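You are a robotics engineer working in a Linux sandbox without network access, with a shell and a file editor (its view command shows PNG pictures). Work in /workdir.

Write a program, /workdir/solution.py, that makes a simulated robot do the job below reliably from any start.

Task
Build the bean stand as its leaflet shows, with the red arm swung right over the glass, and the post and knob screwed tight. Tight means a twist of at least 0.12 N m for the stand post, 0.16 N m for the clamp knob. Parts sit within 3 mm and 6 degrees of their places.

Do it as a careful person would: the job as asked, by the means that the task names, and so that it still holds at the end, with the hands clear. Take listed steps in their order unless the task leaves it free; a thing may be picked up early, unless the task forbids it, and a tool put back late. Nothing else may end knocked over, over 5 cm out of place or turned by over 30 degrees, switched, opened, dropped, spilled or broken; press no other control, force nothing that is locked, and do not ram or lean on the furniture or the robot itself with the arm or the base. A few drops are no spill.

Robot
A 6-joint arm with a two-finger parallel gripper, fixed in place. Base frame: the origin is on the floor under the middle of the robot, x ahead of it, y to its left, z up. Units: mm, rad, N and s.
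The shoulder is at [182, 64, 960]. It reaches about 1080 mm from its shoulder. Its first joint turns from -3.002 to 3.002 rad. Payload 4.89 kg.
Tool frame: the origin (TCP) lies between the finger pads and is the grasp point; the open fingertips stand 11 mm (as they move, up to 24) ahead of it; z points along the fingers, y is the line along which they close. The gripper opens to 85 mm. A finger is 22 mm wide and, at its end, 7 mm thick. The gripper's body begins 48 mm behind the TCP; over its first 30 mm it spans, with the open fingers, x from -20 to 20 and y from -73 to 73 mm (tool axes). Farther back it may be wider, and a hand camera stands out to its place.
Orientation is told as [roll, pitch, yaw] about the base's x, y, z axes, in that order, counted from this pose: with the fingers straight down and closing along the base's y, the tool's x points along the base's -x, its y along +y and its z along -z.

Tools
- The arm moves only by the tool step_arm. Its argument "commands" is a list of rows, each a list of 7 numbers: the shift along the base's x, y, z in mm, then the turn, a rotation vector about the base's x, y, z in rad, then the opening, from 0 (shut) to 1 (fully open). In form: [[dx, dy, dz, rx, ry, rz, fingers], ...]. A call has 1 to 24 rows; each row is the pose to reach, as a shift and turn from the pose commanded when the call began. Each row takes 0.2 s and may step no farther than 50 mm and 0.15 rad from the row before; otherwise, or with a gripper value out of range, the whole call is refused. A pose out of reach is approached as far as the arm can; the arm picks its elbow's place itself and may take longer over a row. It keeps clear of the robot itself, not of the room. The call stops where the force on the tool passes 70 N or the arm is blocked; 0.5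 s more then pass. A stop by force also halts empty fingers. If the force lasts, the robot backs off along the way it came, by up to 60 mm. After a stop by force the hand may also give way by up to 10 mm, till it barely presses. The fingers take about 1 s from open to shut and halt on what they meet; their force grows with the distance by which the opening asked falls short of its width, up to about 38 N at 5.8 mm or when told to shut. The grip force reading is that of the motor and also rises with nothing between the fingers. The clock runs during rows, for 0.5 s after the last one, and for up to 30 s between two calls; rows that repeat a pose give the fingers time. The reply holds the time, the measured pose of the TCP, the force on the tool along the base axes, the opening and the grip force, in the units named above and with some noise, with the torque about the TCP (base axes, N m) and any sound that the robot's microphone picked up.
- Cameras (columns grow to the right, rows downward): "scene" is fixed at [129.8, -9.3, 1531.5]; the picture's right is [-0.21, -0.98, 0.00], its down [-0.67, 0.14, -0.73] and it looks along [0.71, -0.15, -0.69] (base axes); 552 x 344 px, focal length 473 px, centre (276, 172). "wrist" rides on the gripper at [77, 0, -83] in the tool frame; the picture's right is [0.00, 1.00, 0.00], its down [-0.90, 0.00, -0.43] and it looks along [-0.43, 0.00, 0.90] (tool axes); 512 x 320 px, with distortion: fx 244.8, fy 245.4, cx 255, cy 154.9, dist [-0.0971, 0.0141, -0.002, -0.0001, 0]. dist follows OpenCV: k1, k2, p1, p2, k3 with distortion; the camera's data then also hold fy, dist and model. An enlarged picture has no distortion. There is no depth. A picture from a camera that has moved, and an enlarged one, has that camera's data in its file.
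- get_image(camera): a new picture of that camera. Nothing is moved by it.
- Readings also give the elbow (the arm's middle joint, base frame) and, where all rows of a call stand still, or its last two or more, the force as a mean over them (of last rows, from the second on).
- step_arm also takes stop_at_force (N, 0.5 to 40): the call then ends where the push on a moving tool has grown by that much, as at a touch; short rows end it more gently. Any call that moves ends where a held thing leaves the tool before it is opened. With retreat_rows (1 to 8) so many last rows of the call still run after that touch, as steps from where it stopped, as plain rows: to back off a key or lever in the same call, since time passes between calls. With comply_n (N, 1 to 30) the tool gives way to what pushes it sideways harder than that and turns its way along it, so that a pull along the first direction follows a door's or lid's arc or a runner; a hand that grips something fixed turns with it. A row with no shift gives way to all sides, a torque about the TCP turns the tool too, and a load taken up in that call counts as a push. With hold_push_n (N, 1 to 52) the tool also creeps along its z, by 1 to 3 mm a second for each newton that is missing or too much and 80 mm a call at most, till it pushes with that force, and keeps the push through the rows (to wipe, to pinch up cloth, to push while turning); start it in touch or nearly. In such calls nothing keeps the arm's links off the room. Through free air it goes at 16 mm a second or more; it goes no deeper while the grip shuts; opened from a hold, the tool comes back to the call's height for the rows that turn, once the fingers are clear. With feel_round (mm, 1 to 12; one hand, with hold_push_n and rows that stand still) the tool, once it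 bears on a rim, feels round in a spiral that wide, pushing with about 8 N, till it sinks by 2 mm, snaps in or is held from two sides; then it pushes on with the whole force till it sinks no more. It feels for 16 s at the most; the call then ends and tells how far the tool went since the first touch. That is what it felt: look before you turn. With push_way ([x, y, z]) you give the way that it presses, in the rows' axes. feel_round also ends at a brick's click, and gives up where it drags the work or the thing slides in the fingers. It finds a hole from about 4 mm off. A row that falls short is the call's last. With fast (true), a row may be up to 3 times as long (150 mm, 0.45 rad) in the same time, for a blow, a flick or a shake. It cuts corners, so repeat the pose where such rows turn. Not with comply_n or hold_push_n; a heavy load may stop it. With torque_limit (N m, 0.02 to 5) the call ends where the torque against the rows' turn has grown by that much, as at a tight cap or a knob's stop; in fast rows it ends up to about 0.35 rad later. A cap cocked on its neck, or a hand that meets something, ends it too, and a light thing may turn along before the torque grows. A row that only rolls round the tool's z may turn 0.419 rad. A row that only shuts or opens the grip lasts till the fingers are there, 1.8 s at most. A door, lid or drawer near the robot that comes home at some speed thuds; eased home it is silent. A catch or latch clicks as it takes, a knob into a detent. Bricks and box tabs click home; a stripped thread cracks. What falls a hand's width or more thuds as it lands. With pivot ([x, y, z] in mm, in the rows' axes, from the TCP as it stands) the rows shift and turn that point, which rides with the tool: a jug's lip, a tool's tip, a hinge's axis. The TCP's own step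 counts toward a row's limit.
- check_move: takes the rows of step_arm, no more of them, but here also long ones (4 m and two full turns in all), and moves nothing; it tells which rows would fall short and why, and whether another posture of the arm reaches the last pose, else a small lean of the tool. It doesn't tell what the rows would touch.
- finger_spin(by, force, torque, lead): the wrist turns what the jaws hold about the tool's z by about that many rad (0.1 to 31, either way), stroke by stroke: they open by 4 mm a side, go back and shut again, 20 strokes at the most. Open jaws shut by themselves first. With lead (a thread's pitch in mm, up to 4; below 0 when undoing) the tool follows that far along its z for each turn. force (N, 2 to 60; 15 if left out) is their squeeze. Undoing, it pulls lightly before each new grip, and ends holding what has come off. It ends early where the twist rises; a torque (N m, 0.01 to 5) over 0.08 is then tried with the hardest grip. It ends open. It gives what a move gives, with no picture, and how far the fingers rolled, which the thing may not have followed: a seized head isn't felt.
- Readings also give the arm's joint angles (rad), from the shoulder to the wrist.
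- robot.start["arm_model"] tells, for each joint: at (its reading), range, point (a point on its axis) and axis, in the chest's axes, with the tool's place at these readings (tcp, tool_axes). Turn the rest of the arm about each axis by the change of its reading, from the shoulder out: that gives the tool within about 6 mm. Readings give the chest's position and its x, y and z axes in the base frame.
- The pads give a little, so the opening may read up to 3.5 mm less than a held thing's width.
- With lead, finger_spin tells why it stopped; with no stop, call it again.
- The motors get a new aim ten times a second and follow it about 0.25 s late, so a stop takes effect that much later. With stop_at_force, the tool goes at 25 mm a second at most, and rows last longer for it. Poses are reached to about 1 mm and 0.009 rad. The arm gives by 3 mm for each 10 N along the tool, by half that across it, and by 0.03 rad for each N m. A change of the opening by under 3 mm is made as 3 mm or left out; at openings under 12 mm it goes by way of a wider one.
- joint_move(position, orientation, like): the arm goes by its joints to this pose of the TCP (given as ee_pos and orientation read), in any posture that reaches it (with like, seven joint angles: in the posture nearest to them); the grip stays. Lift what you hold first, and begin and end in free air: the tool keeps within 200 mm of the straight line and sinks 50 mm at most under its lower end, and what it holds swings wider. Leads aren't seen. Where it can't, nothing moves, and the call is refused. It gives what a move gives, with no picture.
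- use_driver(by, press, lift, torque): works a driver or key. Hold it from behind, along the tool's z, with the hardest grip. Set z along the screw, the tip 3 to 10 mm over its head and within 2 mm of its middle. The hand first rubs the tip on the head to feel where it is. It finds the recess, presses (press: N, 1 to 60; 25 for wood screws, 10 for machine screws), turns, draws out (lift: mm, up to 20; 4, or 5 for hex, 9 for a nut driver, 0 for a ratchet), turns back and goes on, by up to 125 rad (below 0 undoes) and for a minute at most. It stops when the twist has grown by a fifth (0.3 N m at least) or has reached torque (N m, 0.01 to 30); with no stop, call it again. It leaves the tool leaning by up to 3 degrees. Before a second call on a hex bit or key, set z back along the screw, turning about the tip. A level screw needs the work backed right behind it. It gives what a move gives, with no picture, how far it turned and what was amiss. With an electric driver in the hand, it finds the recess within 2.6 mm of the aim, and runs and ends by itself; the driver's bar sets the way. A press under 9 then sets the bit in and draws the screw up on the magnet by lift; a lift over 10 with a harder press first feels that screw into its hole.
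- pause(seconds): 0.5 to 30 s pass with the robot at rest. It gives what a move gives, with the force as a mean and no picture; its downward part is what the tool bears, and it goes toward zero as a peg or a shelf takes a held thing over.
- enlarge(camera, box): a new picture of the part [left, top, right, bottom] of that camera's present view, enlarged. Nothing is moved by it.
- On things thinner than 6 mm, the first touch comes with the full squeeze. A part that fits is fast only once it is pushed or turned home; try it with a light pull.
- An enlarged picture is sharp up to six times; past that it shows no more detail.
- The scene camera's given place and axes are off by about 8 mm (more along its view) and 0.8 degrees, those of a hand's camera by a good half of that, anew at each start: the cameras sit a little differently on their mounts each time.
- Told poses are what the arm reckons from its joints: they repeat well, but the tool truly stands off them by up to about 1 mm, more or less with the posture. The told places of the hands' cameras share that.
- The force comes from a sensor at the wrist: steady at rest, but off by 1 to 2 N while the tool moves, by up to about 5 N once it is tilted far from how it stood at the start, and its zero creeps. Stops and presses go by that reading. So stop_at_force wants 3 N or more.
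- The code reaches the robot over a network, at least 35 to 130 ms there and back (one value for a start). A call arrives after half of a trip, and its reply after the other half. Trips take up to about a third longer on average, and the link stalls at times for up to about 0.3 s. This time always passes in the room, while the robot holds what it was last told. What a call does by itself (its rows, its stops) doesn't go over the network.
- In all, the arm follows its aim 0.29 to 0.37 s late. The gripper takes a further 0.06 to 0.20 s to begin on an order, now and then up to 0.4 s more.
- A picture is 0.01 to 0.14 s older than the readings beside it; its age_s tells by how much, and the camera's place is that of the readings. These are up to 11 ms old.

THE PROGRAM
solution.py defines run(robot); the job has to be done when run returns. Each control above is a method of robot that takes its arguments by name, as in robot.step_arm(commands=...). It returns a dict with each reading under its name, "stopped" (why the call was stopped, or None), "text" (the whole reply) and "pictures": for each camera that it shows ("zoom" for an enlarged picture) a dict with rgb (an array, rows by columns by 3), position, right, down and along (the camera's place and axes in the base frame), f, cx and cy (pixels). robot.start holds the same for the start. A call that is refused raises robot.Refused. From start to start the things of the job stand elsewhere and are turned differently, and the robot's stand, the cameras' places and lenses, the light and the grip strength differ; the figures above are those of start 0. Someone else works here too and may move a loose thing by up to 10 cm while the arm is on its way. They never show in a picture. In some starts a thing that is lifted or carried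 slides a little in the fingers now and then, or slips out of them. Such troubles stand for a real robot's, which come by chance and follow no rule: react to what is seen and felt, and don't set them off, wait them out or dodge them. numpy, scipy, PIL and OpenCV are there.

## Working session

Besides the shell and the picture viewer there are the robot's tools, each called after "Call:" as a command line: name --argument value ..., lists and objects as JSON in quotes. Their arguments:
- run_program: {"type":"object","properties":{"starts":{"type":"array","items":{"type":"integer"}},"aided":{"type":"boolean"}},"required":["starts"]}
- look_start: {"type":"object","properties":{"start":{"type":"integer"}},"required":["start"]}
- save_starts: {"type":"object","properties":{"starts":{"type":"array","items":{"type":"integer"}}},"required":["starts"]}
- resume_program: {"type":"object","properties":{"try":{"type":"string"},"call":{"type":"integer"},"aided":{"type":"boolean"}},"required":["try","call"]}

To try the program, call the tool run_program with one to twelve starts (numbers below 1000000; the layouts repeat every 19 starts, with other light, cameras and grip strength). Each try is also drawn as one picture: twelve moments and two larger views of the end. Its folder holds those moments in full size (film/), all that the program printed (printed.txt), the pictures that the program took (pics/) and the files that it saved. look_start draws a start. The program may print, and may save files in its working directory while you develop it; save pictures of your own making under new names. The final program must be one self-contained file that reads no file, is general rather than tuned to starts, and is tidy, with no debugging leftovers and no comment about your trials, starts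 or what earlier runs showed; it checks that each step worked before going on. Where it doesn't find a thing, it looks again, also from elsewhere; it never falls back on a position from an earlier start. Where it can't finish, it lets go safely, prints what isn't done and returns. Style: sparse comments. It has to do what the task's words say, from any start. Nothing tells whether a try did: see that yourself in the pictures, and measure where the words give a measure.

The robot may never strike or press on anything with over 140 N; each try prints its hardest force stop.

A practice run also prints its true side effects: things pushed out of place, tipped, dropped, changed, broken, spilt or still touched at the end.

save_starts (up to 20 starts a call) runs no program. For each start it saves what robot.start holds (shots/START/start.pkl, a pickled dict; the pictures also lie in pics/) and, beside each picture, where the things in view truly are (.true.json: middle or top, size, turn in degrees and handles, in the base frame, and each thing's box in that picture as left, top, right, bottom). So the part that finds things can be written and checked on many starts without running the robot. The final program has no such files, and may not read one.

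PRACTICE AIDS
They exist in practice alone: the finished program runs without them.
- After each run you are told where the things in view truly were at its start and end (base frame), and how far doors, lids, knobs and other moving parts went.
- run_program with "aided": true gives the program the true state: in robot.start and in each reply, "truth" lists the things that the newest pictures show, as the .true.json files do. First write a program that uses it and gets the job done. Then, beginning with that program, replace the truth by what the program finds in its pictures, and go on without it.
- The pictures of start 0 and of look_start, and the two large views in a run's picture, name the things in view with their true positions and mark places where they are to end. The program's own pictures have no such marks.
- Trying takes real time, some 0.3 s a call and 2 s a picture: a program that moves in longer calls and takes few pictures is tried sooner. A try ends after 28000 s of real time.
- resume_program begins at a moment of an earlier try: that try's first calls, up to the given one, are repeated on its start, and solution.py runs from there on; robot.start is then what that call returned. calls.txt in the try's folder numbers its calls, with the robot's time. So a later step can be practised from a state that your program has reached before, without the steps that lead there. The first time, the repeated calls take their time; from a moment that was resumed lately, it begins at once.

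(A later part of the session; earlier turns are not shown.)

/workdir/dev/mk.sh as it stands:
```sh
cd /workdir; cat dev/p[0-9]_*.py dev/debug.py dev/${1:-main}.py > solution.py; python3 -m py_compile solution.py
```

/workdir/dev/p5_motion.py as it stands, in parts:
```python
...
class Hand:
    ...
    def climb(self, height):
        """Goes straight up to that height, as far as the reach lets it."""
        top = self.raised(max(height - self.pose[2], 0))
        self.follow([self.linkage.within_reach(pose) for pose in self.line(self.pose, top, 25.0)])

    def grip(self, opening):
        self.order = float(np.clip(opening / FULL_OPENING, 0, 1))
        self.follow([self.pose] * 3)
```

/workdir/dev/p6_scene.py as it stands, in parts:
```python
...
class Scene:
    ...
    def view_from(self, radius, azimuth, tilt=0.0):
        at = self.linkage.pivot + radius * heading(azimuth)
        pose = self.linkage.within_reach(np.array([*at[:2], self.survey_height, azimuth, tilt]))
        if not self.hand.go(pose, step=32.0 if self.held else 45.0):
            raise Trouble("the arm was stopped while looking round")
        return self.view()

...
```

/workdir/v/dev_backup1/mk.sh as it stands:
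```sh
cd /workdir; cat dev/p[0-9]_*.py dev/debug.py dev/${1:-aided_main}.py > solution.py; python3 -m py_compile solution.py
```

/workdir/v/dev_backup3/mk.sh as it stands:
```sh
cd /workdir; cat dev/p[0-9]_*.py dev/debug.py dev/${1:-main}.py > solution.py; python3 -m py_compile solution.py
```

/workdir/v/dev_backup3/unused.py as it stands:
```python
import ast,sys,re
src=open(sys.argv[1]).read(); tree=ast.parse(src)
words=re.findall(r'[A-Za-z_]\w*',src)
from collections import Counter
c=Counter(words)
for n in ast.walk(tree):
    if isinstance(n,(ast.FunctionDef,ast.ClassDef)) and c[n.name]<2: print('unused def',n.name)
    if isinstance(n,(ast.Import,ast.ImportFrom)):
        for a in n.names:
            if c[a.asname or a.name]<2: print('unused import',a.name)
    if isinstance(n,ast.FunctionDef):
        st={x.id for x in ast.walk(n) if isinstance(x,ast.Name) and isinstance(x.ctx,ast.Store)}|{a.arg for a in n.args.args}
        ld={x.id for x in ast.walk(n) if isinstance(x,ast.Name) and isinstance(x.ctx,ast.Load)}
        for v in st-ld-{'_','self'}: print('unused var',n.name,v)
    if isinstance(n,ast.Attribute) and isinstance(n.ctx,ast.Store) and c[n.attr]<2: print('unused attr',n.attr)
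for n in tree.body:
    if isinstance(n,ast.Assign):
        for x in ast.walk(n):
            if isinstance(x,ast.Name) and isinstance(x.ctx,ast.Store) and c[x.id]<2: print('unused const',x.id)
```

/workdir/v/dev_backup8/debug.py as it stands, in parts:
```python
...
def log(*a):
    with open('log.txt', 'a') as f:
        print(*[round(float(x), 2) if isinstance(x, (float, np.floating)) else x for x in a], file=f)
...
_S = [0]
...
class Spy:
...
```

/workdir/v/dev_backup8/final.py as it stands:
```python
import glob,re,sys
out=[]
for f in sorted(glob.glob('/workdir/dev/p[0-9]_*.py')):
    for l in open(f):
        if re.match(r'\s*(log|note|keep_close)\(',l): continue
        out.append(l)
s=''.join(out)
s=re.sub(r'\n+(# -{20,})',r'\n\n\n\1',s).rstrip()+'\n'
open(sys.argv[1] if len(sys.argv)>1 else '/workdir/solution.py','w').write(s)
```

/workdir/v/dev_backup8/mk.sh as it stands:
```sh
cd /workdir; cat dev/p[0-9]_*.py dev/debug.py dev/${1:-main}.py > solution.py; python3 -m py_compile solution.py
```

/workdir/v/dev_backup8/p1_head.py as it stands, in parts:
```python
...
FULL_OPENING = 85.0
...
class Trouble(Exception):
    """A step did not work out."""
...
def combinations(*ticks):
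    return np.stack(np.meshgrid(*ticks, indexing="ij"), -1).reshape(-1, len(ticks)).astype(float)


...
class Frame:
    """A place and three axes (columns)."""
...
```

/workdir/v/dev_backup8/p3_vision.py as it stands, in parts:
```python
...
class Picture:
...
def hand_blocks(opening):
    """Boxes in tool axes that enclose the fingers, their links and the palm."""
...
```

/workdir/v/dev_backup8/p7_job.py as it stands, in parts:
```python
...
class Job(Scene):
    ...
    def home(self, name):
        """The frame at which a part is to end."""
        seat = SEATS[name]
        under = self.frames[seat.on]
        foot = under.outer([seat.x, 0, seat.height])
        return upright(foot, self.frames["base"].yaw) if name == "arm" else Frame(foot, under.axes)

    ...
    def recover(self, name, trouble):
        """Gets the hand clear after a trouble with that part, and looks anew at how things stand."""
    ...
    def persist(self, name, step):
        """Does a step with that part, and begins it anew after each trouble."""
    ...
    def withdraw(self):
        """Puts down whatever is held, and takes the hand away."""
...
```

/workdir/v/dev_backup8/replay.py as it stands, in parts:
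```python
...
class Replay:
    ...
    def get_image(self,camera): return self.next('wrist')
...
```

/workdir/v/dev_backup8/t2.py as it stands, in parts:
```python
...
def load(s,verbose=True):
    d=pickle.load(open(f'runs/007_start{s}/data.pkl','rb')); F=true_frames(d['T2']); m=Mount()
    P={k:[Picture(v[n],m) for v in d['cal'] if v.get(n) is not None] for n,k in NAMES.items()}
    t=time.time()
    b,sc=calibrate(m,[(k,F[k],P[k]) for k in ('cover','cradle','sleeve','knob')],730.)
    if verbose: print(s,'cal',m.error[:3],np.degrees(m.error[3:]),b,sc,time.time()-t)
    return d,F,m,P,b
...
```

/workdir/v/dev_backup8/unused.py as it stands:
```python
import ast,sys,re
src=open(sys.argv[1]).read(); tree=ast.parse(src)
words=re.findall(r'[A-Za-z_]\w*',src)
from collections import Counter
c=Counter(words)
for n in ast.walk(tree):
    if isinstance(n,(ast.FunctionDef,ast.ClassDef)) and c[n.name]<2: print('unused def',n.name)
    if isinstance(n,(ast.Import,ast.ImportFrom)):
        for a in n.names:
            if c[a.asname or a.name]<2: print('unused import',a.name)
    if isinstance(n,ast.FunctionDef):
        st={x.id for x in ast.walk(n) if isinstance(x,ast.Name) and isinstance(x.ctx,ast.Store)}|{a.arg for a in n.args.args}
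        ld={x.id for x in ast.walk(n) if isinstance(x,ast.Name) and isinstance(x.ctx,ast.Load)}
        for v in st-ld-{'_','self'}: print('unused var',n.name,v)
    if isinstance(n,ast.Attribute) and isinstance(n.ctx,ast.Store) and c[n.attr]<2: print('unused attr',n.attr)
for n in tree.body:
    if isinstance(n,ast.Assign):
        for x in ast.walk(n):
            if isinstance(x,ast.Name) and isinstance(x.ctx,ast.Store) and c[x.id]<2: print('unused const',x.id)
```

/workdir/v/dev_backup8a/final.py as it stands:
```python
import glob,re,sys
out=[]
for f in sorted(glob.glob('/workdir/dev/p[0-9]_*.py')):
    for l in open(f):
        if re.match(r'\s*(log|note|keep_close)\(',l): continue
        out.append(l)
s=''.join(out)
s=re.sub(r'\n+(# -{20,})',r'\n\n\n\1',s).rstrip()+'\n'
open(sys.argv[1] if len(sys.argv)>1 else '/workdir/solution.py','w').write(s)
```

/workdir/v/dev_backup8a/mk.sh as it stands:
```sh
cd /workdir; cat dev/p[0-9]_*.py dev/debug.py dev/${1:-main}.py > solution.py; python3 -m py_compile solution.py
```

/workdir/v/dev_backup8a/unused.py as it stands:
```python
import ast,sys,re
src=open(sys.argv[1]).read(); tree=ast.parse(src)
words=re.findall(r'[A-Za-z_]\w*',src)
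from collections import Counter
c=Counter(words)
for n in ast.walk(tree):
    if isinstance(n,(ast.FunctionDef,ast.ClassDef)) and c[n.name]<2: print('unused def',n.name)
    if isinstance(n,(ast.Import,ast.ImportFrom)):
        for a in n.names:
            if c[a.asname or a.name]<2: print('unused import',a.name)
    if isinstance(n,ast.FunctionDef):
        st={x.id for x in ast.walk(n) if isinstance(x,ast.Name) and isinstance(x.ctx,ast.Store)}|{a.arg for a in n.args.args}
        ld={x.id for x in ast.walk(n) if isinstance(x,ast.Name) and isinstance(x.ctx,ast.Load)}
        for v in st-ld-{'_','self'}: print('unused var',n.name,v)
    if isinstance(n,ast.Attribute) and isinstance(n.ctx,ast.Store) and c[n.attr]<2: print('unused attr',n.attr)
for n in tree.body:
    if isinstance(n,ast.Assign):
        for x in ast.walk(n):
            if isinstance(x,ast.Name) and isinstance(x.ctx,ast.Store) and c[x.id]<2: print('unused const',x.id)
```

```bash
cd /workdir && sed -n 340,662p dev/p7_job.py; cat dev/debug.py
```

```text
        ways = np.arange(16) * np.pi / 8
        if on_its_side(name, frame):
            middle, ways = frame.outer([SPAN, 0, 7]), np.arctan2(-frame.axes[1, 2], -frame.axes[0, 2])
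        top = np.array([*middle[:2], skin[apart(skin, middle) < 12, 2].max()])
        for way, turn, tilt in combinations(ways, np.arange(-6, 7) * 0.45, (0, -0.6, 0.6)):
            pose = np.array([0, 0, 0, self.linkage.bearing(top) + turn, tilt])
            pose[:3] = top - tool_frame(pose).outer([-11 * np.sign(tilt), 0, tip_reach(0)])
            shifts = np.outer([0, 15, 30, 45], heading(way))
            cost = self.pose_cost(relief, [pose + [*shift, 0, 0] for shift in shifts], points, 60) + 20 * abs(tilt)
            cost += 200 * sum(relief.crowding(frame.outer(shape.spots) + shift) for shift in shifts)
            options.append((cost + max(apart(top + shifts[-1], self.linkage.pivot) - 800, 0) / 5, pose, shifts[-1]))
        if not cheapest(options) or stands(frame) and shape.height > 60:
            raise NoWay(f"no way to take the {name}")
        _, pose, shift = cheapest(options)
        hand.grip(0)
        self.travel(pose + [0, 0, 60, 0, 0])
        hand.go(pose + [0, 0, 10, 0, 0], pose - [0, 0, 12, 0, 0], step=5, stop_at_force=4)
        log("dragging", name, hand.pose - pose, shift, hand.reading["contact_force"])
        hand.go(hand.raised(-0.8), hand.raised(-0.8) + [*shift, 0, 0], step=5, stop_at_force=12)
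        self.frames[name] = Frame(frame.at + 0.7 * (hand.pose - pose)[:3] * [1, 1, 0], frame.axes)
        hand.climb(hand.pose[2] + 60)
        self.look_again(name)

    def look_again(self, name):
        seen, frame = self.look_closely(name, self.frames[name])
        if seen < 0.31:
            raise Trouble(f"the {name} did not stay where it was put")
        self.frames[name] = frame

    def set_down(self):
        """Puts the held part on a free spot of the bench, upright if there is a way."""
        hand, name, shape, width = self.hand, self.held, SHAPES[self.held], self.grasp.width
        goal = self.choose_spot(name, self.hold, width, leaning(hand.measured @ self.hold))[1]
        if goal is None:
            raise Trouble(f"no room to put the {name} down")
        self.travel(goal + [0, 0, 50, 0, 0])
        planned = tool_frame(goal) @ self.hold
        if stands(planned):
            with suppress(Trouble):
                self.measure_hold()
            goal = pose_for(self.hold, planned.at, goal[3])
            hand.go(goal + [0, 0, 50, 0, 0])
        hand.go(goal - [0, 0, 4, 0, 0], step=5, stop_at_force=4)
        frame = hand.measured @ self.hold
        log("set down", name, frame.at - planned.at, np.degrees(np.arccos(min(frame.axes[2, 2], 1))), goal[3:])
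        foot = np.array([*frame.at[:2], planned.at[2]])
        self.frames[name] = upright(foot, frame.yaw) if stands(planned) else shape.let_go(Frame(foot, planned.axes))
        self.held = None
        hand.grip(width + 18)
        hand.climb(hand.pose[2] + 80)
        if not stands(planned):
            self.look_again(name)

    def fetch(self, name):
        """Takes a part such that it can be put in, if need be by way of a better place on the bench."""
        for _ in range(6):
            if not (self.held or self.pick(name) or self.pick_neighbour(name)):
                self.drag_clear(name)
            elif self.grasp is GRASPS[name] and self.choose_place(name, self.hold)[1] is not None:
                return
            else:
                self.set_down()
        raise Trouble(f"no way to hold the {name} for putting it in")

    # ---- putting in

    def bring(self, name):
        """Brings the held part to just over its seat. Returns the yaw to put it in with."""
        hand, seat = self.hand, SEATS[name]
        yaw = self.choose_place(name, self.hold)[1]
        guide = "rod" if name == "cover" else seat.on
        over = pose_for(self.hold, self.home(name).at + UP * self.hover(name), yaw)
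        self.travel(self.vantage(guide, over, self.mouth(name)))
        for other in dict.fromkeys(["base"] * (name == "arm") + [seat.on, guide]):
            self.measure(other)
        self.measure_hold()
        if self.choose_place(name, self.hold)[1] is None:
            raise Trouble(f"the {name} has slid too far in the fingers")
        if name == "arm":
            yaw += wrap(self.home(name).yaw - (tool_frame(pose_for(self.hold, UP, yaw)) @ self.hold).yaw)
        goal = pose_for(self.hold, self.mouth(name) + UP * 4, yaw)
        above = [*goal[:2], max(hand.pose[2], goal[2]), *goal[3:]]
        hand.go(hand.raised(above[2] - hand.pose[2]), above, *[goal] * (name != "rod"), step=20)
        self.measure_hold()
        log("over seat", name, (hand.measured @ self.hold).at - self.mouth(name), goal[3:])
        return yaw

    def insert(self, name):
        hand, seat = self.hand, SEATS[name]
        yaw = self.bring(name)
        home, mouth = self.home(name), self.mouth(name)
        hand.go(pose_for(self.hold, mouth + UP * 3, yaw), step=5, stop_at_force=6)
        way = unit(home.at - mouth)
        for attempt in range(4):
            depth = (home.at - (hand.measured @ self.hold).at) @ way + 4
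            if attempt % 2 == 0:
                hand.go(hand.pose + [*(way * depth), 0, 0], step=5, stop_at_force=8, comply_n=1.5)
            else:
                hand.follow([hand.pose] * 4, hold_push_n=8, feel_round=1.5 + attempt, push_way=[*map(float, way)])
            hand.adopt()
            short = (hand.measured @ self.hold).at - home.at
            log("inserted", name, attempt, short, hand.reading["contact_force"])
            if short[2] < seat.turns * THREAD_PITCH + 3.5:
                break
        else:
            raise Trouble(f"the {name} did not go in")
        self.frames[name], self.held = home, None
        if seat.turns:
            self.run_down(2 * np.pi * seat.turns - 1.8)
            if name == "knob":
                self.twist(SNUG)
        hand.grip(GRASPS[name].width + 14)
        hand.go(hand.raised(self.look_height(name) - 15 + 25 * (name in ("sleeve", "cover"))), step=20)
        self.measure(name, 3.0, seated=True)
        log("placed", name, (frame := self.frames[name]).at - home.at, np.degrees(frame.axes[:2, 2]), np.degrees(wrap(frame.yaw - home.yaw)), self.frames["base"].inner(frame.at), true_yaws(self.robot))

    def fit(self, name):
        if not self.is_home(name):
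            if name == "hopper" and abs(wrap(self.frames["arm"].yaw - self.frames["base"].yaw)) > 0.04:
                if self.held:
                    self.set_down()
                self.clamp_arm()
            self.fetch(name)
            self.insert(name)
        if not self.is_home(name):
            raise Trouble(f"the {name} does not sit in its place")
        self.done.append(name)

    # ---- screwing

    def run_down(self, angle):
        """Spins the part between the fingers down the free length of its thread."""
        while angle > 0.3:
            reading = self.robot.finger_spin(by=min(angle, 15.6), force=25, torque=0.08, lead=THREAD_PITCH)
            self.hand.reading = reading
            self.hand.adopt()
            log(reading["text"].splitlines()[-2:], self.hand.pose)
            if "stopped" in reading["text"]:
                return
            angle -= max(float(reading["fingers rolled"]), 0.5)

    def felt_twist(self, pauses=2):
        readings = [self.hand.reading] + [self.robot.pause(seconds=0.5) for _ in range(pauses)]
        return float(np.mean([reading["moment"][2] for reading in readings]))

    def twist(self, torque, enough=np.inf, snug=False):
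        """Turns what stands between the open fingers, step by step, until it resists with that torque.

        Where the fingers slip first, a twist that passes enough again and again will do.
        """
        hand, opening, felt = self.hand, self.hand.opening, [0.0]
        first = self.linkage.bearing(hand.pose) + 1.6
        advance = -np.array([0, 0, THREAD_PITCH / (2 * np.pi), 1, 0])
        for _ in range(3):
            hand.go([*hand.pose[:3], first, 0.0])
            rest = self.felt_twist(5)
            hand.grip(0)
            while hand.pose[3] > first - 3.2:
                hand.go(hand.pose + advance * (0.07 if snug or max(felt) > 0.09 else 0.22))
                felt.append(self.felt_twist() - rest)
                if felt[-1] > torque or sum(value > enough for value in felt) > 3:
                    log("  twist", np.array(felt[-14:]), len(felt), hand.reading["contact_force"])
                    hand.grip(opening)
                    return
            log("  twist on", np.array(felt[-14:]), hand.reading["contact_force"])
            hand.grip(opening)
        raise Trouble("the thread does not come tight")

    def tighten(self, name):
        grasp = POST_BY_ITS_BODY if name == "post" else GRASPS[name]
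        hold = in_hand(grasp, 0.0)
        self.straddle(name, hold, self.choose_place(name, hold)[1], grasp.width + 14)
        gap = self.frames[name].at[2] - self.home(name).at[2]
        if gap > 2:
            self.run_down(2 * np.pi * gap / THREAD_PITCH)
            self.hand.grip(grasp.width + 14)
        self.twist(FIRM, 1.2 * TIGHT[name], snug=name == "knob" and gap <= 2)
        self.hand.go(self.hand.raised(self.look_height(name)), step=20)
        log("tightened", name, true_yaws(self.robot))
        self.frames[name] = self.home(name)
        self.measure("base")
        gap = self.measure(name).at[2] - self.home(name).at[2]
        log("placed", name, self.frames[name].at - self.home(name).at)
        if gap > 2.5:
            raise Trouble(f"the {name} is not screwed right down")

    # ---- swinging the arm

    def swing(self, angle):
        """Takes what stands between the open fingers, and by it swings the arm about the post."""
        hand, hub, opening, angle = self.hand, self.frames["arm"].at, self.hand.opening, np.clip(angle, -0.7, 0.7)
        hand.grip(0)
        arc = [np.array([*upright(hub, turn).outer(hand.pose[:3] - hub), hand.pose[3] + turn, hand.pose[4]])
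               for turn in np.linspace(0, angle, 6)]
        hand.follow(arc + arc[-1:], stop_at_force=6)
        log("swung", np.degrees(angle), hand.reading["contact_force"], hand.opening)
        hand.grip(opening)
        self.note_swing(angle)

    def swing_arm(self, lead=0.0):
        """Swings the arm over the glass, and by the lead beyond. Returns whether it had to be moved."""
        more = 0.0
        for attempt in range(4):
            hold, yaw = self.choose_grasp("arm", ARM_BY_ITS_RING, 18)
            self.travel(self.linkage.within_reach(
                pose_for(hold, self.frames["arm"].at, yaw) + [0, 0, self.look_height("arm") + 20, 0, 0]))
            self.measure("base")
            arm = upright(self.frames["arm"].at, self.frames["arm"].yaw)
            picture = self.close_up(SHAPES["arm"], arm, 25)
            turns = combinations(0, 0, [-1, 0, 1], 0, [0, 0.025, 0.05], np.arange(-0.3, 0.3, 0.008))
            self.frames["arm"] = search(picture, SHAPES["arm"], arm, turns, 1.2, self.screens("arm", arm), arm)
            off = wrap(self.home("arm").yaw + lead - self.measure("arm", 1.5).yaw)
            log("arm off by", np.degrees(off), true_yaws(self.robot))
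            if abs(off) < (0.007 + 0.002 * attempt if attempt else 0.011):
                return attempt > 0
            more += np.clip(off, -0.02, 0.02) * (attempt > 0)
            self.straddle("arm", hold, yaw + wrap(self.frames["arm"].yaw - arm.yaw), ARM_BY_ITS_RING.width + 14)
            self.swing(wrap(self.home("arm").yaw + lead - self.frames["arm"].yaw) + more)
        raise Trouble("the arm does not stay over the glass")

    def clamp_arm(self):
        """Tightens the knob with the arm over the glass. The knob drags the arm along a little."""
        self.swing_arm(lead=0.01)
        for _ in range(4):
            self.tighten("knob")
            if not self.swing_arm():
                return
        raise Trouble("the arm does not stay over the glass")

    def keep_over_glass(self, name, grasp, leeway):
        """Makes sure that the hopper is still over the glass, or else swings it back by the part fitted last."""
        middle = SHAPES["hopper"].middle
        for attempt in range(4):
            for pose in self.viewpoints(self.frames["hopper"].outer(middle))[:1]:
                self.travel(pose)
            aside = self.measure("base").inner(self.measure("hopper", 6.0).outer(middle))[1]
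            log("hopper aside", aside, self.frames["base"].inner(self.frames["hopper"].outer(UP * 42)), true_offsets(self.robot))
            if abs(aside) < leeway + 0.3 * attempt:
                return
            self.straddle(name, *self.choose_grasp(name, grasp, 14), grasp.width + 14)
            self.swing(-(aside + PLAY * np.sign(aside)) / SPAN)
        raise Trouble("the hopper does not stay over the glass")

    # ---- the whole

    def begin(self):
        self.hand.adopt()
        self.survey(rows=self.first_look())
        self.first_fixtures = self.fixtures
        places = np.array([frame.at[:2] for frame in self.frames.values()])
        spots = combinations(*(np.arange(low, high, 20) for low, high in zip(places.min(0), places.max(0))), self.bench)
        self.free_spots = spots[Delaunay(places).find_simplex(spots[:, :2]) >= 0]

    def recover(self, name, trouble):
        """Gets the hand clear after a trouble with that part, and looks anew at how things stand."""
        hand, name = self.hand, self.held or name
        hand.adopt()
        if self.held and (isinstance(trouble, Dropped) or hand.opening < self.grasp.width - 4.5):
            frame, home = hand.measured @ self.hold, self.home(name)
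            below = upright([*frame.at[:2], self.bench], frame.yaw)
            self.frames[name] = home if apart(frame.at, home.at) < 20 else below
            self.held = None
        if not self.held:
            hand.grip(max(hand.opening, GRASPS[name].width) + 14)
        hand.climb(self.survey_height)
        if not self.held:
            hand.grip(FULL_OPENING)
        self.survey([name] * (name not in (self.held, *self.done)))

    def persist(self, name, step):
        """Does a step with that part, and begins it anew after each trouble."""
        trouble = None
        for attempt in range(ATTEMPTS):
            self.retrying = attempt > 0
            try:
                if trouble and name:
                    self.recover(name, trouble)
                if self.held and attempt > 1:
                    self.set_down()
                return step()
            except (Trouble, ValueError, self.robot.Refused) as error:
                trouble = error
                print(f"Trouble: {trouble}.")
                log("RETRY", repr(trouble), self.hand.reading["t"], self.hand.pose, "" if isinstance(trouble, Trouble) else traceback.format_exc())
        raise Trouble(str(trouble))

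    def withdraw(self):
        """Puts down whatever is held, and takes the hand away."""
        hand = self.hand
        hand.adopt()
        if self.held:
            with suppress(Trouble, ValueError, self.robot.Refused):
                hand.climb(self.survey_height)
                self.set_down()
        if self.held:
            with suppress(Dropped):
                hand.go(hand.raised(self.bench - hand.pose[2]), step=5, stop_at_force=4)
        hand.grip(hand.opening + 14)
        hand.climb(self.survey_height)


def run(robot):
    job = Job(robot)
    after = {
        "post": ("screwing the post tight", partial(job.tighten, "post")),
        "knob": ("clamping the arm over the glass", job.clamp_arm),
        "rod": ("checking the hopper's place", partial(job.keep_over_glass, "rod", GRASPS["rod"], 1.2)),
        "cover": ("the last check", partial(job.keep_over_glass, "cover", COVER_WITH_THE_HOPPER, 1.8)),
    }
    steps = [(None, "finding the parts", job.begin)]
    for name in SEATS:
        steps.append((name, f"fitting the {name}", partial(job.fit, name)))
        if name in after:
            steps.append((name, *after[name]))
    try:
        while steps:
            job.persist(steps[0][0], steps[0][2])
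            steps.pop(0)
        print("The bean stand is built.")
    except Trouble as trouble:
        print(f"Stopped: {trouble}. Not done: {', '.join(words for _, words, _ in steps)}.")
    with suppress(Trouble, robot.Refused):
        job.withdraw()

import pickle, time, traceback
np.set_printoptions(precision=2, suppress=True, linewidth=200)
_N = [0]
def log(*a):
    with open('log.txt', 'a') as f:
        print(*[round(float(x), 2) if isinstance(x, (float, np.floating)) else x for x in a], file=f)
def note(kind, name, pic, shape, frame, share, others, *more):
    _N[0] += 1
    log(f"  [{_N[0]}]", kind, name, frame.at, share, *more)
    im = cv2.resize((255 * (pic.rgb / 255) ** 0.8).astype('u1'), None, fx=1.5, fy=1.5, interpolation=cv2.INTER_CUBIC)
    for u in outline(pic, shape, frame, others)[1]:
        cv2.circle(im, tuple(np.round(((u + .5) * 1.5 - .5) * 16).astype(int)), 16, (0, 255, 0), -1, cv2.LINE_AA, 4)
    cv2.putText(im, f"{_N[0]} {kind} {name} {share:.2f}", (5, 25), 0, 0.9, (255, 0, 255), 2)
    cv2.imwrite(f"n{_N[0]:03d}_{kind}_{name}.jpg", im[..., ::-1])
NAMES={'stand base':'base','glass cradle':'cradle','measuring glass':'glass','spacer sleeve':'sleeve','swing arm':'arm','bean hopper':'hopper','stopper rod':'rod','hopper cover':'cover','stand post':'post','clamp knob':'knob'}
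def true_frames(T):
    out={}
    for t in T:
        k=NAMES.get(t['name'])
        if not k: continue
        yaw=np.radians(t['yaw']); p=np.array([*t['centre'][:2],t['foot_top_z'][0]])
        if k=='base': p=p-55*heading(yaw)
        if k=='arm': p=p-53*heading(yaw)
        out[k]=upright(p,yaw)
    return out
def true_yaws(robot):
    if not _TRUTH: return ''
    d = {NAMES.get(t['name']): t for t in robot.get_image(camera='wrist').get('truth', [])}
    return {n: d[n]['yaw'] for n in ('base', 'post', 'arm', 'knob') if n in d}
def true_middle(name):
    return [(t['centre'], t.get('size'), t['foot_top_z']) for t in _TRUTH.values() if NAMES.get(t['name']) == name]
def keep_close(job, name, frames, pictures):
    pickle.dump(dict(name=name, frames=[(f.at, f.axes) for f in frames], pictures=[(p.data, p.blocks) for p in pictures], error=job.mount.error, white=job.white, bench=job.bench,
                     known={n: (f.at, f.axes) for n, f in job.frames.items()}, truth=true_middle(name)), open(f'close{_N[0]:03d}.pkl', 'wb'))
_fix = Scene.note_fixtures
_S = [0]
def _kept(job, rows):
    _fix(job, rows); _S[0] += 1
    pickle.dump(dict(rows=[[p.data for p in r] for r in rows], T=list(_TRUTH.values()), pivot=job.linkage.pivot, error=job.mount.error, bench=job.bench, white=job.white, done=job.done,
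                     frames={n: (f.at, f.axes) for n, f in job.frames.items()}, fixtures=job.fixtures), open('survey2.pkl' if _S[0] < 3 else f'again{_S[0]}.pkl', 'wb'))
Scene.note_fixtures = _kept
_TRUTH = {}
def off_truth(name, frame):
    T = true_frames(_TRUTH.values())
    if name not in T: return frame.at
    return np.r_[frame.at - T[name].at, np.degrees(wrap(frame.yaw - T[name].yaw)) * (name in ('base', 'arm'))]
_init = Picture.__init__
def _keep(self, data, *a):
    _init(self, data, *a); self.data = data
Picture.__init__ = _keep
STD = 't,ee_pos,orientation,contact_force,moment,grip_width,gripper_force,joint angles,elbow,chest position,chest axes,mean force'.split(',')
class Spy:
    def __init__(self, robot): self.r = robot; self.n = 0
    def __getattr__(self, k):
        v = getattr(self.r, k)
        if k in ('start', 'Refused'): return v
        def call(**kw):
            out = v(**kw); self.n += 1
            for t in out.get('truth') or []:
                old = _TRUTH.get(t['name'])
                if old and np.linalg.norm(np.subtract(old['centre'], t['centre'])) > 20 and k == 'get_image': log("TRUTH MOVED", t['name'], old['centre'], t['centre'], self.n)
                _TRUTH[t['name']] = t
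            if out.get('stopped') and 'as much as was asked' not in out['stopped'] and 'it sank' not in out['stopped']:
                log("STOP", self.n, k, out.get('t'), out.get('ee_pos'), out['stopped'][:170])
            with open('texts.txt', 'a') as f:
                print(self.n, k, out.get('t'), out.get('ee_pos'), out.get('contact_force'), out.get('grip_width'), {a: b for a, b in kw.items() if a != 'commands'}, [l for l in out['text'].splitlines() if l.split(':')[0] not in STD and not l.startswith(('joints allow', 'stops so')) and k not in ('enlarge', 'get_image')], file=f)
            snd = [l for l in out['text'].splitlines() if 'sound' in l or 'heard' in l]
            if snd: log("SOUND", self.n, k, out.get('t'), snd)
            return out
        return call
def true_offsets(robot):
    if not _TRUTH: return ''
    T = robot.get_image(camera='scene').get('truth', [])
    d = {NAMES.get(t['name']): t for t in T}
    if 'base' not in d: return ''
    b = true_frames(T)['base']
    return {n: b.inner(np.array([*d[n]['centre'][:2], 0.]))[:2].round(1).tolist() for n in ('cradle', 'post', 'arm', 'hopper', 'rod', 'cover') if n in d}, [d[n]['yaw'] for n in ('base', 'post', 'arm', 'knob') if n in d]
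```

```bash
cd /workdir && (time python3 dev/t42.py new > v/t42d.txt 2>/dev/null); diff <(grep -v '^[0-9]* [0-9.]*$' v/t42c.txt) <(grep -v '^[0-9]* [0-9.]*$' v/t42d.txt); ls runs/070_start30018 | head -50; sed -n 215,240p runs/069_start30018/calls.txt
```

```text
205c205
< 17 cradle t-0.00 c3 y-0.23 -0.18 n13 h803
---
> 17 cradle t-0.00 c3 y-0.23 -0.18 n13 h804
207,212c207,212
< 17 post t-0.00 c3 y0.38 -0.09 n23 h1020
< 17 sleeve t-0.00 c3 y0.19 -0.09 n19 h937
< 17 arm t-0.00 c3 y-0.63 -0.84 n16 h929
< 17 knob t-0.00 c3 y-0.51 -0.09 n23 h927
< 17 swing arm -0.00 -0.84
< 17 hopper t-0.00 c3 y0.15 -0.18 n23 h999
---
> 17 post t-0.00 c3 y0.38 -0.08 n24 h1022
> 17 sleeve t-0.00 c3 y0.32 -0.08 n19 h937
> 17 arm t-0.00 c3 y-0.63 -0.85 n16 h929
> 17 knob t-0.00 c3 y-0.51 -0.08 n23 h927
> 17 swing arm -0.00 -0.85
> 17 hopper t-0.00 c3 y0.15 -0.18 n23 h1000
215,216c215,216
< 17 cover t-0.00 c3 y-0.38 -0.18 n20 h1010
< 17 swing cover -0.00 -0.31
---
> 17 cover t-0.00 c3 y-0.38 -0.18 n20 h1011
> 17 swing cover -0.00 -1.22
219c219
< 18 post t-0.00 c3 y0.33 0.12 n29 h939
---
> 18 post t-0.00 c3 y0.33 0.12 n25 h1022
227,228c227
< 18 cover t-0.00 c3 y-0.38 0.01 n24 h101118 5.0
< 
---
> 18 cover t-0.00 c3 y-0.38 0.01 n24 h1011
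calls.txt
film
film.png
log.txt
n001_measure_cradle.jpg
n002_measure_cradle.jpg
n003_measure_base.jpg
n004_hold_cradle.jpg
n005_hold_cradle.jpg
n006_measure_cradle.jpg
n007_measure_glass.jpg
n008_measure_glass.jpg
n009_measure_cradle.jpg
n010_hold_glass.jpg
n011_hold_glass.jpg
n012_measure_glass.jpg
n013_measure_post.jpg
n014_measure_post.jpg
n015_measure_base.jpg
n016_hold_post.jpg
n017_hold_post.jpg
n018_measure_post.jpg
n019_measure_post.jpg
n020_measure_base.jpg
n021_measure_post.jpg
n022_measure_sleeve.jpg
n023_measure_sleeve.jpg
n024_measure_post.jpg
n025_hold_sleeve.jpg
n026_hold_sleeve.jpg
n027_measure_sleeve.jpg
n028_measure_arm.jpg
n029_measure_arm.jpg
n030_measure_base.jpg
n031_measure_post.jpg
n032_hold_arm.jpg
n033_hold_arm.jpg
n034_measure_arm.jpg
n035_measure_knob.jpg
n036_measure_knob.jpg
n037_measure_post.jpg
n038_hold_knob.jpg
n039_hold_knob.jpg
n040_measure_knob.jpg
n041_measure_base.jpg
n042_measure_arm.jpg
n043_measure_arm.jpg
n044_measure_base.jpg
n045_measure_arm.jpg
n046_measure_knob.jpg
215 434.0 s pause
216 435.7 s step_arm
217 438.0 s step_arm
218 438.1 s enlarge
219 438.4 s enlarge
220 440.3 s step_arm
221 445.2 s step_arm
222 446.3 s step_arm
223 446.4 s enlarge
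224 446.6 s get_image
225 448.0 s step_arm
226 450.1 s step_arm
227 450.2 s enlarge
228 451.6 s step_arm
229 455.3 s step_arm
230 457.2 s step_arm
231 458.1 s step_arm
232 460.6 s step_arm
233 460.7 s get_image
234 462.4 s step_arm
235 462.5 s get_image
236 464.2 s step_arm
237 464.4 s get_image
238 466.1 s step_arm
239 466.1 s get_image
240 467.9 s step_arm
real	3m18.537s
user	2m23.202s
sys	0m11.969s
```

```bash
cd /workdir && cat > dev/resume3_main.py <<'E'
def run(robot):
    robot = Spy(robot)
    try:
        robot.start['pictures']['wrist'] = robot.get_image(camera='wrist')['pictures']['wrist']
        d = pickle.load(open('/workdir/runs/070_start30018/survey2.pkl', 'rb'))
        job = Job(robot)
        job.mount.error, job.bench, job.white, job.fixtures = d['error'], d['bench'], d['white'], d['fixtures']
        job.first_fixtures = job.fixtures
        job.frames = {n: Frame(*f) for n, f in d['frames'].items()}
        job.first_views = [Picture(p, job.mount, hand_blocks(85)) for r in d['rows'][:2] for p in r]
        places = np.array([f[0][:2] for f in d['frames'].values()])
        spots = combinations(*(np.arange(low, high, 20) for low, high in zip(places.min(0), places.max(0))), job.bench)
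        job.free_spots = spots[Delaunay(places).find_simplex(spots[:, :2]) >= 0]
        for n in ('cradle', 'glass', 'post'):
            job.frames[n] = job.home(n); job.done.append(n)
        _S[0] = 10
        job.hand.climb(job.survey_height)
        job.hand.grip(FULL_OPENING)
        job.far_views = [job.view_from(600, azimuth, tilt=-0.75) for azimuth in np.linspace(-0.85, 0.85, 12)]
        job.recover('sleeve', Trouble())
        job.persist('sleeve', partial(job.fit, 'sleeve'))
        print('fitted sleeve')
        job.withdraw()
    except Exception as e:
        log(traceback.format_exc()); print('FAILED', repr(e))
E
sh dev/mk.sh resume3_main; sed -n 205,228p runs/069_start30018/calls.txt; cat runs/069_start30018/printed.txt | head -20
```

```text
205 423.0 s pause
206 424.1 s pause
207 425.2 s step_arm
208 426.3 s pause
209 427.4 s pause
210 428.6 s step_arm
211 429.6 s pause
212 430.7 s pause
213 431.8 s step_arm
214 432.9 s pause
215 434.0 s pause
216 435.7 s step_arm
217 438.0 s step_arm
218 438.1 s enlarge
219 438.4 s enlarge
220 440.3 s step_arm
221 445.2 s step_arm
222 446.3 s step_arm
223 446.4 s enlarge
224 446.6 s get_image
225 448.0 s step_arm
226 450.1 s step_arm
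227 450.2 s enlarge
228 451.6 s step_arm
Trouble: the sleeve is not where it was expected.
Trouble: the arm was stopped on its way.
Trouble: the arm was stopped on its way.
Trouble: the arm was stopped on its way.
Trouble: the arm was stopped on its way.
Trouble: the arm was stopped on its way.
Trouble: the fingers met something on the way down to the sleeve.
Stopped: the fingers met something on the way down to the sleeve. Not done: fitting the sleeve, fitting the arm, fitting the knob, clamping the arm over the glass, fitting the hopper, fitting the rod, checking the hopper's place, fitting the cover, the last check.
```

Call:
resume_program --try "069_start30018" --call 227 --aided true

```text
start 30018: the program ran to its end; ended at 628 s after 92 calls; force stops 0; side effects: none; picture: runs/071_start30018/film.png
truly, at the start (base frame, mm): stand base middle [760.0, 37.0, 741.0], turned -48.0 degrees; glass cradle middle [943.0, -64.0, 742.0], turned -149.0 degrees; measuring glass middle [883.0, -228.0, 763.0], turned 134.0 degrees; spacer sleeve middle [514.0, -15.0, 745.0], turned 120.0 degrees; swing arm middle [699.0, -78.0, 741.0], turned -36.0 degrees; bean hopper middle [665.0, 230.0, 772.0], turned 138.0 degrees; stopper rod middle [614.0, 105.0, 806.0], turned -45.0 degrees; hopper cover middle [818.0, -160.0, 742.0], turned -112.0 degrees; stand post middle [573.0, 64.0, 800.0], turned -45.0 degrees; clamp knob middle [797.0, -257.0, 741.0], turned 51.0 degrees; blue bulb adapter middle [422.0, 136.0, 777.0], turned -45.0 degrees; green bulb adapter middle [479.0, 193.0, 777.0], turned -45.0 degrees; red bulb middle [361.0, 197.0, 772.0], turned -45.0 degrees; blue bulb middle [418.0, 254.0, 772.0], turned -45.0 degrees;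 dome night light middle [301.0, 258.0, 773.0], turned -45.0 degrees; yellow bulb adapter middle [357.0, 315.0, 777.0], turned -45.0 degrees
truly, at the end (base frame, mm): stand base middle [760.0, 37.0, 741.0], turned -48.0 degrees; glass cradle middle [790.0, 4.0, 756.0], turned -147.0 degrees; measuring glass middle [790.0, 5.0, 781.0], turned 149.0 degrees; spacer sleeve middle [724.0, 79.0, 830.0], turned 168.0 degrees; swing arm middle [699.0, -78.0, 741.0], turned -36.0 degrees; bean hopper middle [665.0, 230.0, 772.0], turned 138.0 degrees; stopper rod middle [614.0, 105.0, 806.0], turned -45.0 degrees; hopper cover middle [818.0, -160.0, 742.0], turned -112.0 degrees; stand post middle [723.0, 79.0, 810.0], turned -72.0 degrees; clamp knob middle [797.0, -257.0, 741.0], turned 51.0 degrees; bean stand leaflet middle [950.0, 179.0, 863.0], turned -45.0 degrees; green bulb adapter middle [479.0, 193.0, 777.0], turned -45.0 degrees; blue bulb adapter middle [422.0, 136.0, 777.0], turned -45.0 degrees
truly, parts that move: brown mailer left inner wall turns from 90 (shut) to 0 (open) degrees: 0 at the start, 0 to 0 on the way, 0 at the end; brown mailer left lid wing turns from 90 (shut) to 0 (open) degrees: 0 at the start, 0 to 0 on the way, 0 at the end
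fitted sleeve
```

```bash
cd /workdir && cat runs/071_start30018/log.txt | cut -c1-260; grep -v "enlarge\|get_image" runs/071_start30018/texts.txt | cut -c1-200 | tail -42
```

```text
  find base [0.52 0.46 0.17] [ 0.25 -0.48  0.85 -0.55]
  find hopper [0.8] [ 1.1  -0.9   0.85 -0.  ]
  find cover [0.64] [-1.1  -1.3   0.85  0.  ]
  find arm [0.55 0.55] [-1.32 -0.27  0.85 -0.3 ]
  find knob [0.65] [-2.1   0.1   0.85 -0.  ]
  find rod [0.48 0.48 0.2 ] [ 0.1  -1.1   0.85  0.  ]
  find base [0.53 0.5  0.17] [0.27 0.42 0.85 0.53]
  find hopper [0.77] [ 1.1  -0.9   0.85 -0.  ]
  find cover [0.64] [-1.1  -1.3   0.85  0.  ]
  find arm [0.59] [-0.52 -0.27  0.85 -0.3 ]
  find knob [0.64] [-2.1   0.1   0.85 -0.  ]
  find rod [0.5  0.5  0.23] [ 0.1  -1.1   0.85  0.  ]
  relocate sleeve [(1.53, array([439.,  42., 746.]), 0), (0.52, array([439.,  42., 746.]), 0), (0.4, array([435.,  44., 742.]), 90), (0.32, array([710.,  99., 756.]), 90), (0.3, array([515., -13., 746.]), 0), (0.25, array([ 972., -251.,  742.]), 90), (0.21, ar
  [1] close sleeve [438.81  41.99 731.16] 0.73 0.0
  [2] measure sleeve [438.9   41.81 731.21] 0.95 [0. 0.] [ 0.09 -0.18  0.04]
  neighbour sleeve 0.46
  [3] measure sleeve [438.63  41.82 731.06] 0.92 [0. 0.] [-0.27  0.01 -0.15]
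gripped sleeve [0.46 0.25 1.02] 21.6 24.7 [-0.9   0.42]
  [4] measure post [723.3   78.88 744.61] 0.87 [0. 0.] [-0.18  0.59 -0.55]
  [5] hold sleeve [768.12  74.44 891.29] 0.89 [-0.5  -0.05  1.5 ] [0.01 0.02 0.  ]
  [6] hold sleeve [723.57  78.77 880.87] 0.9 [-0.17 -0.02  0.29] [0.   0.06 0.  ]
over seat sleeve [ 0.43 -0.42  4.01] [-0.08  0.42]
inserted sleeve 0 [ 0.3  -0.2  -0.69] [-2.5, -1.0, 8.6]
  [7] measure sleeve [723.59  78.98 816.42] 0.93 [0. 0.] [0.29 0.09 0.62]
placed sleeve [0.29 0.09 0.62] [0. 0.] 0.0 [-0.42  0.54 85.57] {'base': -48.0, 'post': -72.0, 'arm': -36.0, 'knob': 51.0}
18 step_arm 472.8 [644.4, 137.7, 1080.1] [2.0, 1.1, 0.6] 85.2 {} []
20 step_arm 474.6 [616.3, 226.2, 1080.1] [1.1, 0.9, 1.3] 85.2 {} []
22 step_arm 476.4 [574.7, 309.5, 1080.2] [0.6, 0.5, 1.5] 85.2 {} []
24 step_arm 478.2 [521.0, 384.5, 1079.9] [-0.1, 1.0, 1.4] 85.2 {} []
26 step_arm 480.0 [456.3, 451.1, 1079.8] [-0.3, 0.4, 1.8] 85.2 {} []
28 step_arm 481.4 [456.4, 451.0, 1079.9] [-0.3, 0.5, 1.7] 85.2 {} []
29 step_arm 482.4 [456.4, 451.0, 1079.9] [-0.5, 0.4, 1.7] 85.2 {} []
30 step_arm 483.7 [456.4, 451.0, 1079.9] [-0.2, 0.4, 1.9] 85.2 {} []
31 step_arm 484.6 [456.4, 451.0, 1080.0] [-0.5, 0.7, 1.8] 85.2 {} []
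32 step_arm 488.7 [456.0, -192.5, 1080.3] [-0.2, -0.2, 0.2] 85.2 {} []
34 step_arm 490.5 [489.2, -98.3, 1080.0] [-0.5, -0.4, -0.3] 85.2 {} []
36 step_arm 492.4 [499.6, -0.3, 1080.2] [-0.1, -0.4, 0.3] 85.2 {} []
38 step_arm 494.2 [489.0, 98.2, 1080.5] [-0.1, -0.6, 0.0] 85.2 {} []
40 step_arm 496.0 [455.9, 190.7, 1080.3] [0.5, -0.2, -0.3] 85.2 {} []
42 step_arm 498.2 [600.4, 260.7, 1079.9] [-0.7, -0.5, -0.1] 85.2 {} []
44 step_arm 500.1 [633.4, 176.4, 1080.1] [-0.2, 0.6, 0.0] 85.2 {} []
46 step_arm 501.9 [653.4, 88.8, 1080.3] [0.0, -0.2, -0.4] 85.2 {} []
48 step_arm 503.7 [659.7, -0.7, 1080.3] [-0.2, -0.1, -0.2] 85.2 {} []
50 step_arm 505.5 [653.3, -90.4, 1080.4] [0.3, 0.5, 0.0] 85.2 {} []
52 step_arm 507.3 [632.6, -178.0, 1080.2] [0.0, 0.6, -0.3] 85.2 {} []
54 step_arm 509.1 [600.4, -262.0, 1080.2] [0.4, -0.1, 0.1] 85.2 {} []
56 step_arm 537.6 [615.1, -274.2, 1080.1] [-0.4, 0.5, 0.0] 85.2 {} []
58 step_arm 539.4 [643.8, -204.7, 1080.1] [0.0, -0.7, 0.3] 85.2 {} []
60 step_arm 541.2 [664.2, -132.7, 1080.4] [-0.1, -0.5, 0.2] 85.2 {} []
62 step_arm 543.5 [491.1, -89.1, 1080.1] [0.3, -0.5, 0.3] 85.2 {} []
64 step_arm 545.4 [500.0, -14.9, 1079.7] [-0.6, -0.3, 0.2] 85.2 {} []
66 step_arm 547.2 [495.7, 59.8, 1080.1] [0.0, -0.2, 0.0] 85.2 {} []
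68 step_arm 580.0 [438.9, 41.1, 856.4] [-0.2, -0.5, 0.4] 85.2 {} []
70 step_arm 583.8 [438.9, 41.1, 856.4] [0.1, 0.4, 0.6] 85.2 {} []
72 step_arm 597.8 [438.9, 41.1, 856.4] [0.0, 0.2, 0.5] 43.5 {} []
73 step_arm 600.7 [442.3, 37.2, 831.8] [-2.0, -0.5, 1.4] 44.0 {} []
76 step_arm 602.5 [441.9, 37.4, 797.4] [-2.4, -0.6, 1.0] 44.0 {} []
77 step_arm 604.7 [442.5, 36.7, 765.3] [-2.2, -0.3, 1.7] 44.0 {'stop_at_force': 6} []
79 step_arm 606.6 [442.4, 36.7, 765.3] [-2.4, -0.5, 1.5] 21.6 {} []
80 step_arm 612.5 [774.0, 73.9, 926.1] [-1.0, -0.1, 1.3] 21.6 {} []
83 step_arm 615.1 [729.4, 78.2, 916.2] [-0.8, -0.3, 1.1] 21.6 {} []
85 step_arm 616.4 [728.4, 77.9, 915.3] [-0.7, -0.7, 1.3] 21.6 {'stop_at_force': 6} []
86 step_arm 620.5 [729.3, 78.4, 850.5] [-2.5, -1.0, 8.6] 21.6 {'stop_at_force': 8, 'comply_n': 1.5} []
87 step_arm 622.2 [728.3, 78.2, 847.4] [-1.3, 0.1, 1.0] 35.5 {} []
88 step_arm 624.3 [728.7, 78.1, 924.6] [-0.9, -0.3, 0.7] 35.5 {} []
91 step_arm 626.0 [728.7, 78.1, 924.6] [-0.8, 0.0, 0.8] 49.6 {} []
92 step_arm 628.3 [729.1, 77.9, 1079.9] [-1.1, -0.7, 0.6] 49.6 {} []
```

View /workdir/runs/071_start30018/film.png

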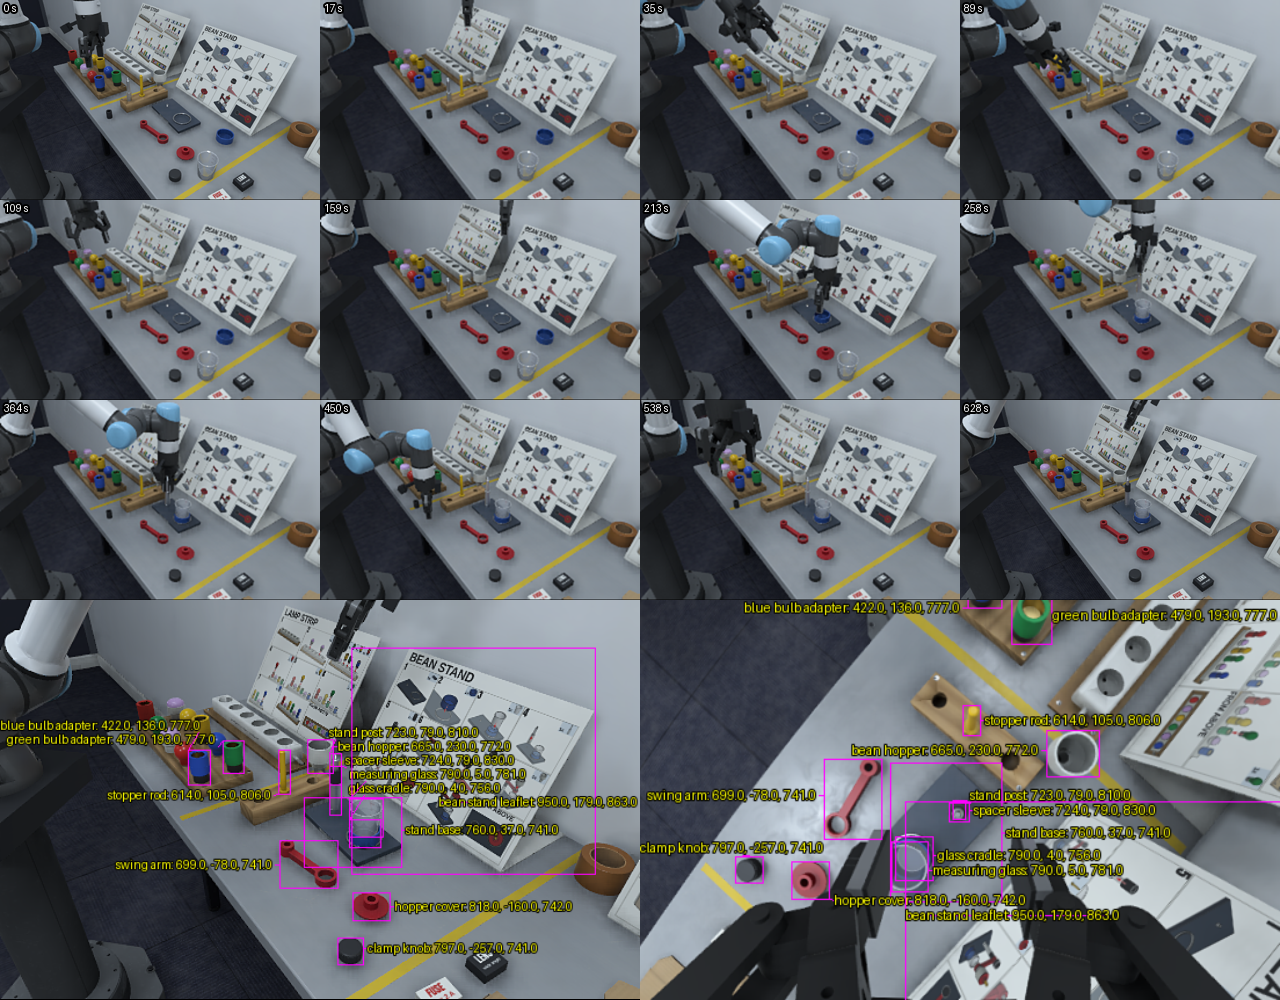

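```bash
cd /workdir && mkdir -p v/dev_backup9 && cp dev/*.py dev/*.sh v/dev_backup9/ && python3 dev/final.py && python3 -m py_compile solution.py && cp solution.py v/final_e.py && awk 'length>120' solution.py; python3 dev/unused.py solution.py; wc solution.py; grep -n "log(\|note(\|keep_close\|pickle\|open(" solution.py; diff v/final_d.py v/final_e.py
```

```text
unused def __matmul__
unused var edges eye
  2134  12619 108644 solution.py
391:        now, then = np.log(self.smooth + 30), np.log(then + 30)
603:    red, green, blue = np.moveaxis(np.log(picture.colours(uv) / white + 0.05), -1, 0)
913c913
<         if abs(roll) > self.roll_limit - 0.1 or stretch < 0.4 * self.length or abs(pose[4]) > 1.33:
---
>         if abs(roll) > self.roll_limit - 0.1 or stretch < 0.24 * self.length or abs(pose[4]) > 1.33:
915c915,916
<         return self.length - 3.0 - stretch
---
>         folded = stretch < 0.4 * self.length
>         return 1.0 if folded else self.length - 3.0 - stretch
1102c1103
<         self.fixtures = self.first_fixtures = np.empty((0, 3))
---
>         self.fixtures = self.first_fixtures = self.boards = np.empty((0, 3))
1130a1132,1136
>     def nears_wall(self, points):
>         """Whether any point is over or between the tops of the boards, which stand before the wall."""
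>         tops = self.boards[self.boards[:, 2] > self.bench + 230, :2]
>         return len(tops) > 100 and Delaunay(tops[ConvexHull(tops).vertices]).find_simplex(points[:, :2]).max() >= 0
> 
1140c1146,1148
<                 corners = [start, ends[0], *(self.linkage.drawn_in(end, tuck) for end in ends if tuck), ends[1], goal]
---
>                 tucked = [self.linkage.drawn_in(end, np.clip(apart(end, self.linkage.pivot) - 400, 0, tuck))
>                           for end in ends if tuck]
>                 corners = [start, ends[0], *tucked, ends[1], goal]
1243c1251,1252
<             if self.linkage.spare(pose) >= 0 and relief.clearance(tool.outer(points)) >= 10 and view.shows(point):
---
>             if (self.linkage.spare(pose) >= 0 and relief.clearance(tool.outer(points)) >= 10 and view.shows(point)
>                     and not self.nears_wall(self.linkage.bulk(pose, points))):
1409c1418,1419
<         self.fixtures = np.vstack([near, known, boards(far[far[:, 2] < self.survey_height - 50], self.bench)])
---
>         self.boards = boards(far[far[:, 2] < self.survey_height - 50], self.bench)
>         self.fixtures = np.vstack([near, known, self.boards])
```

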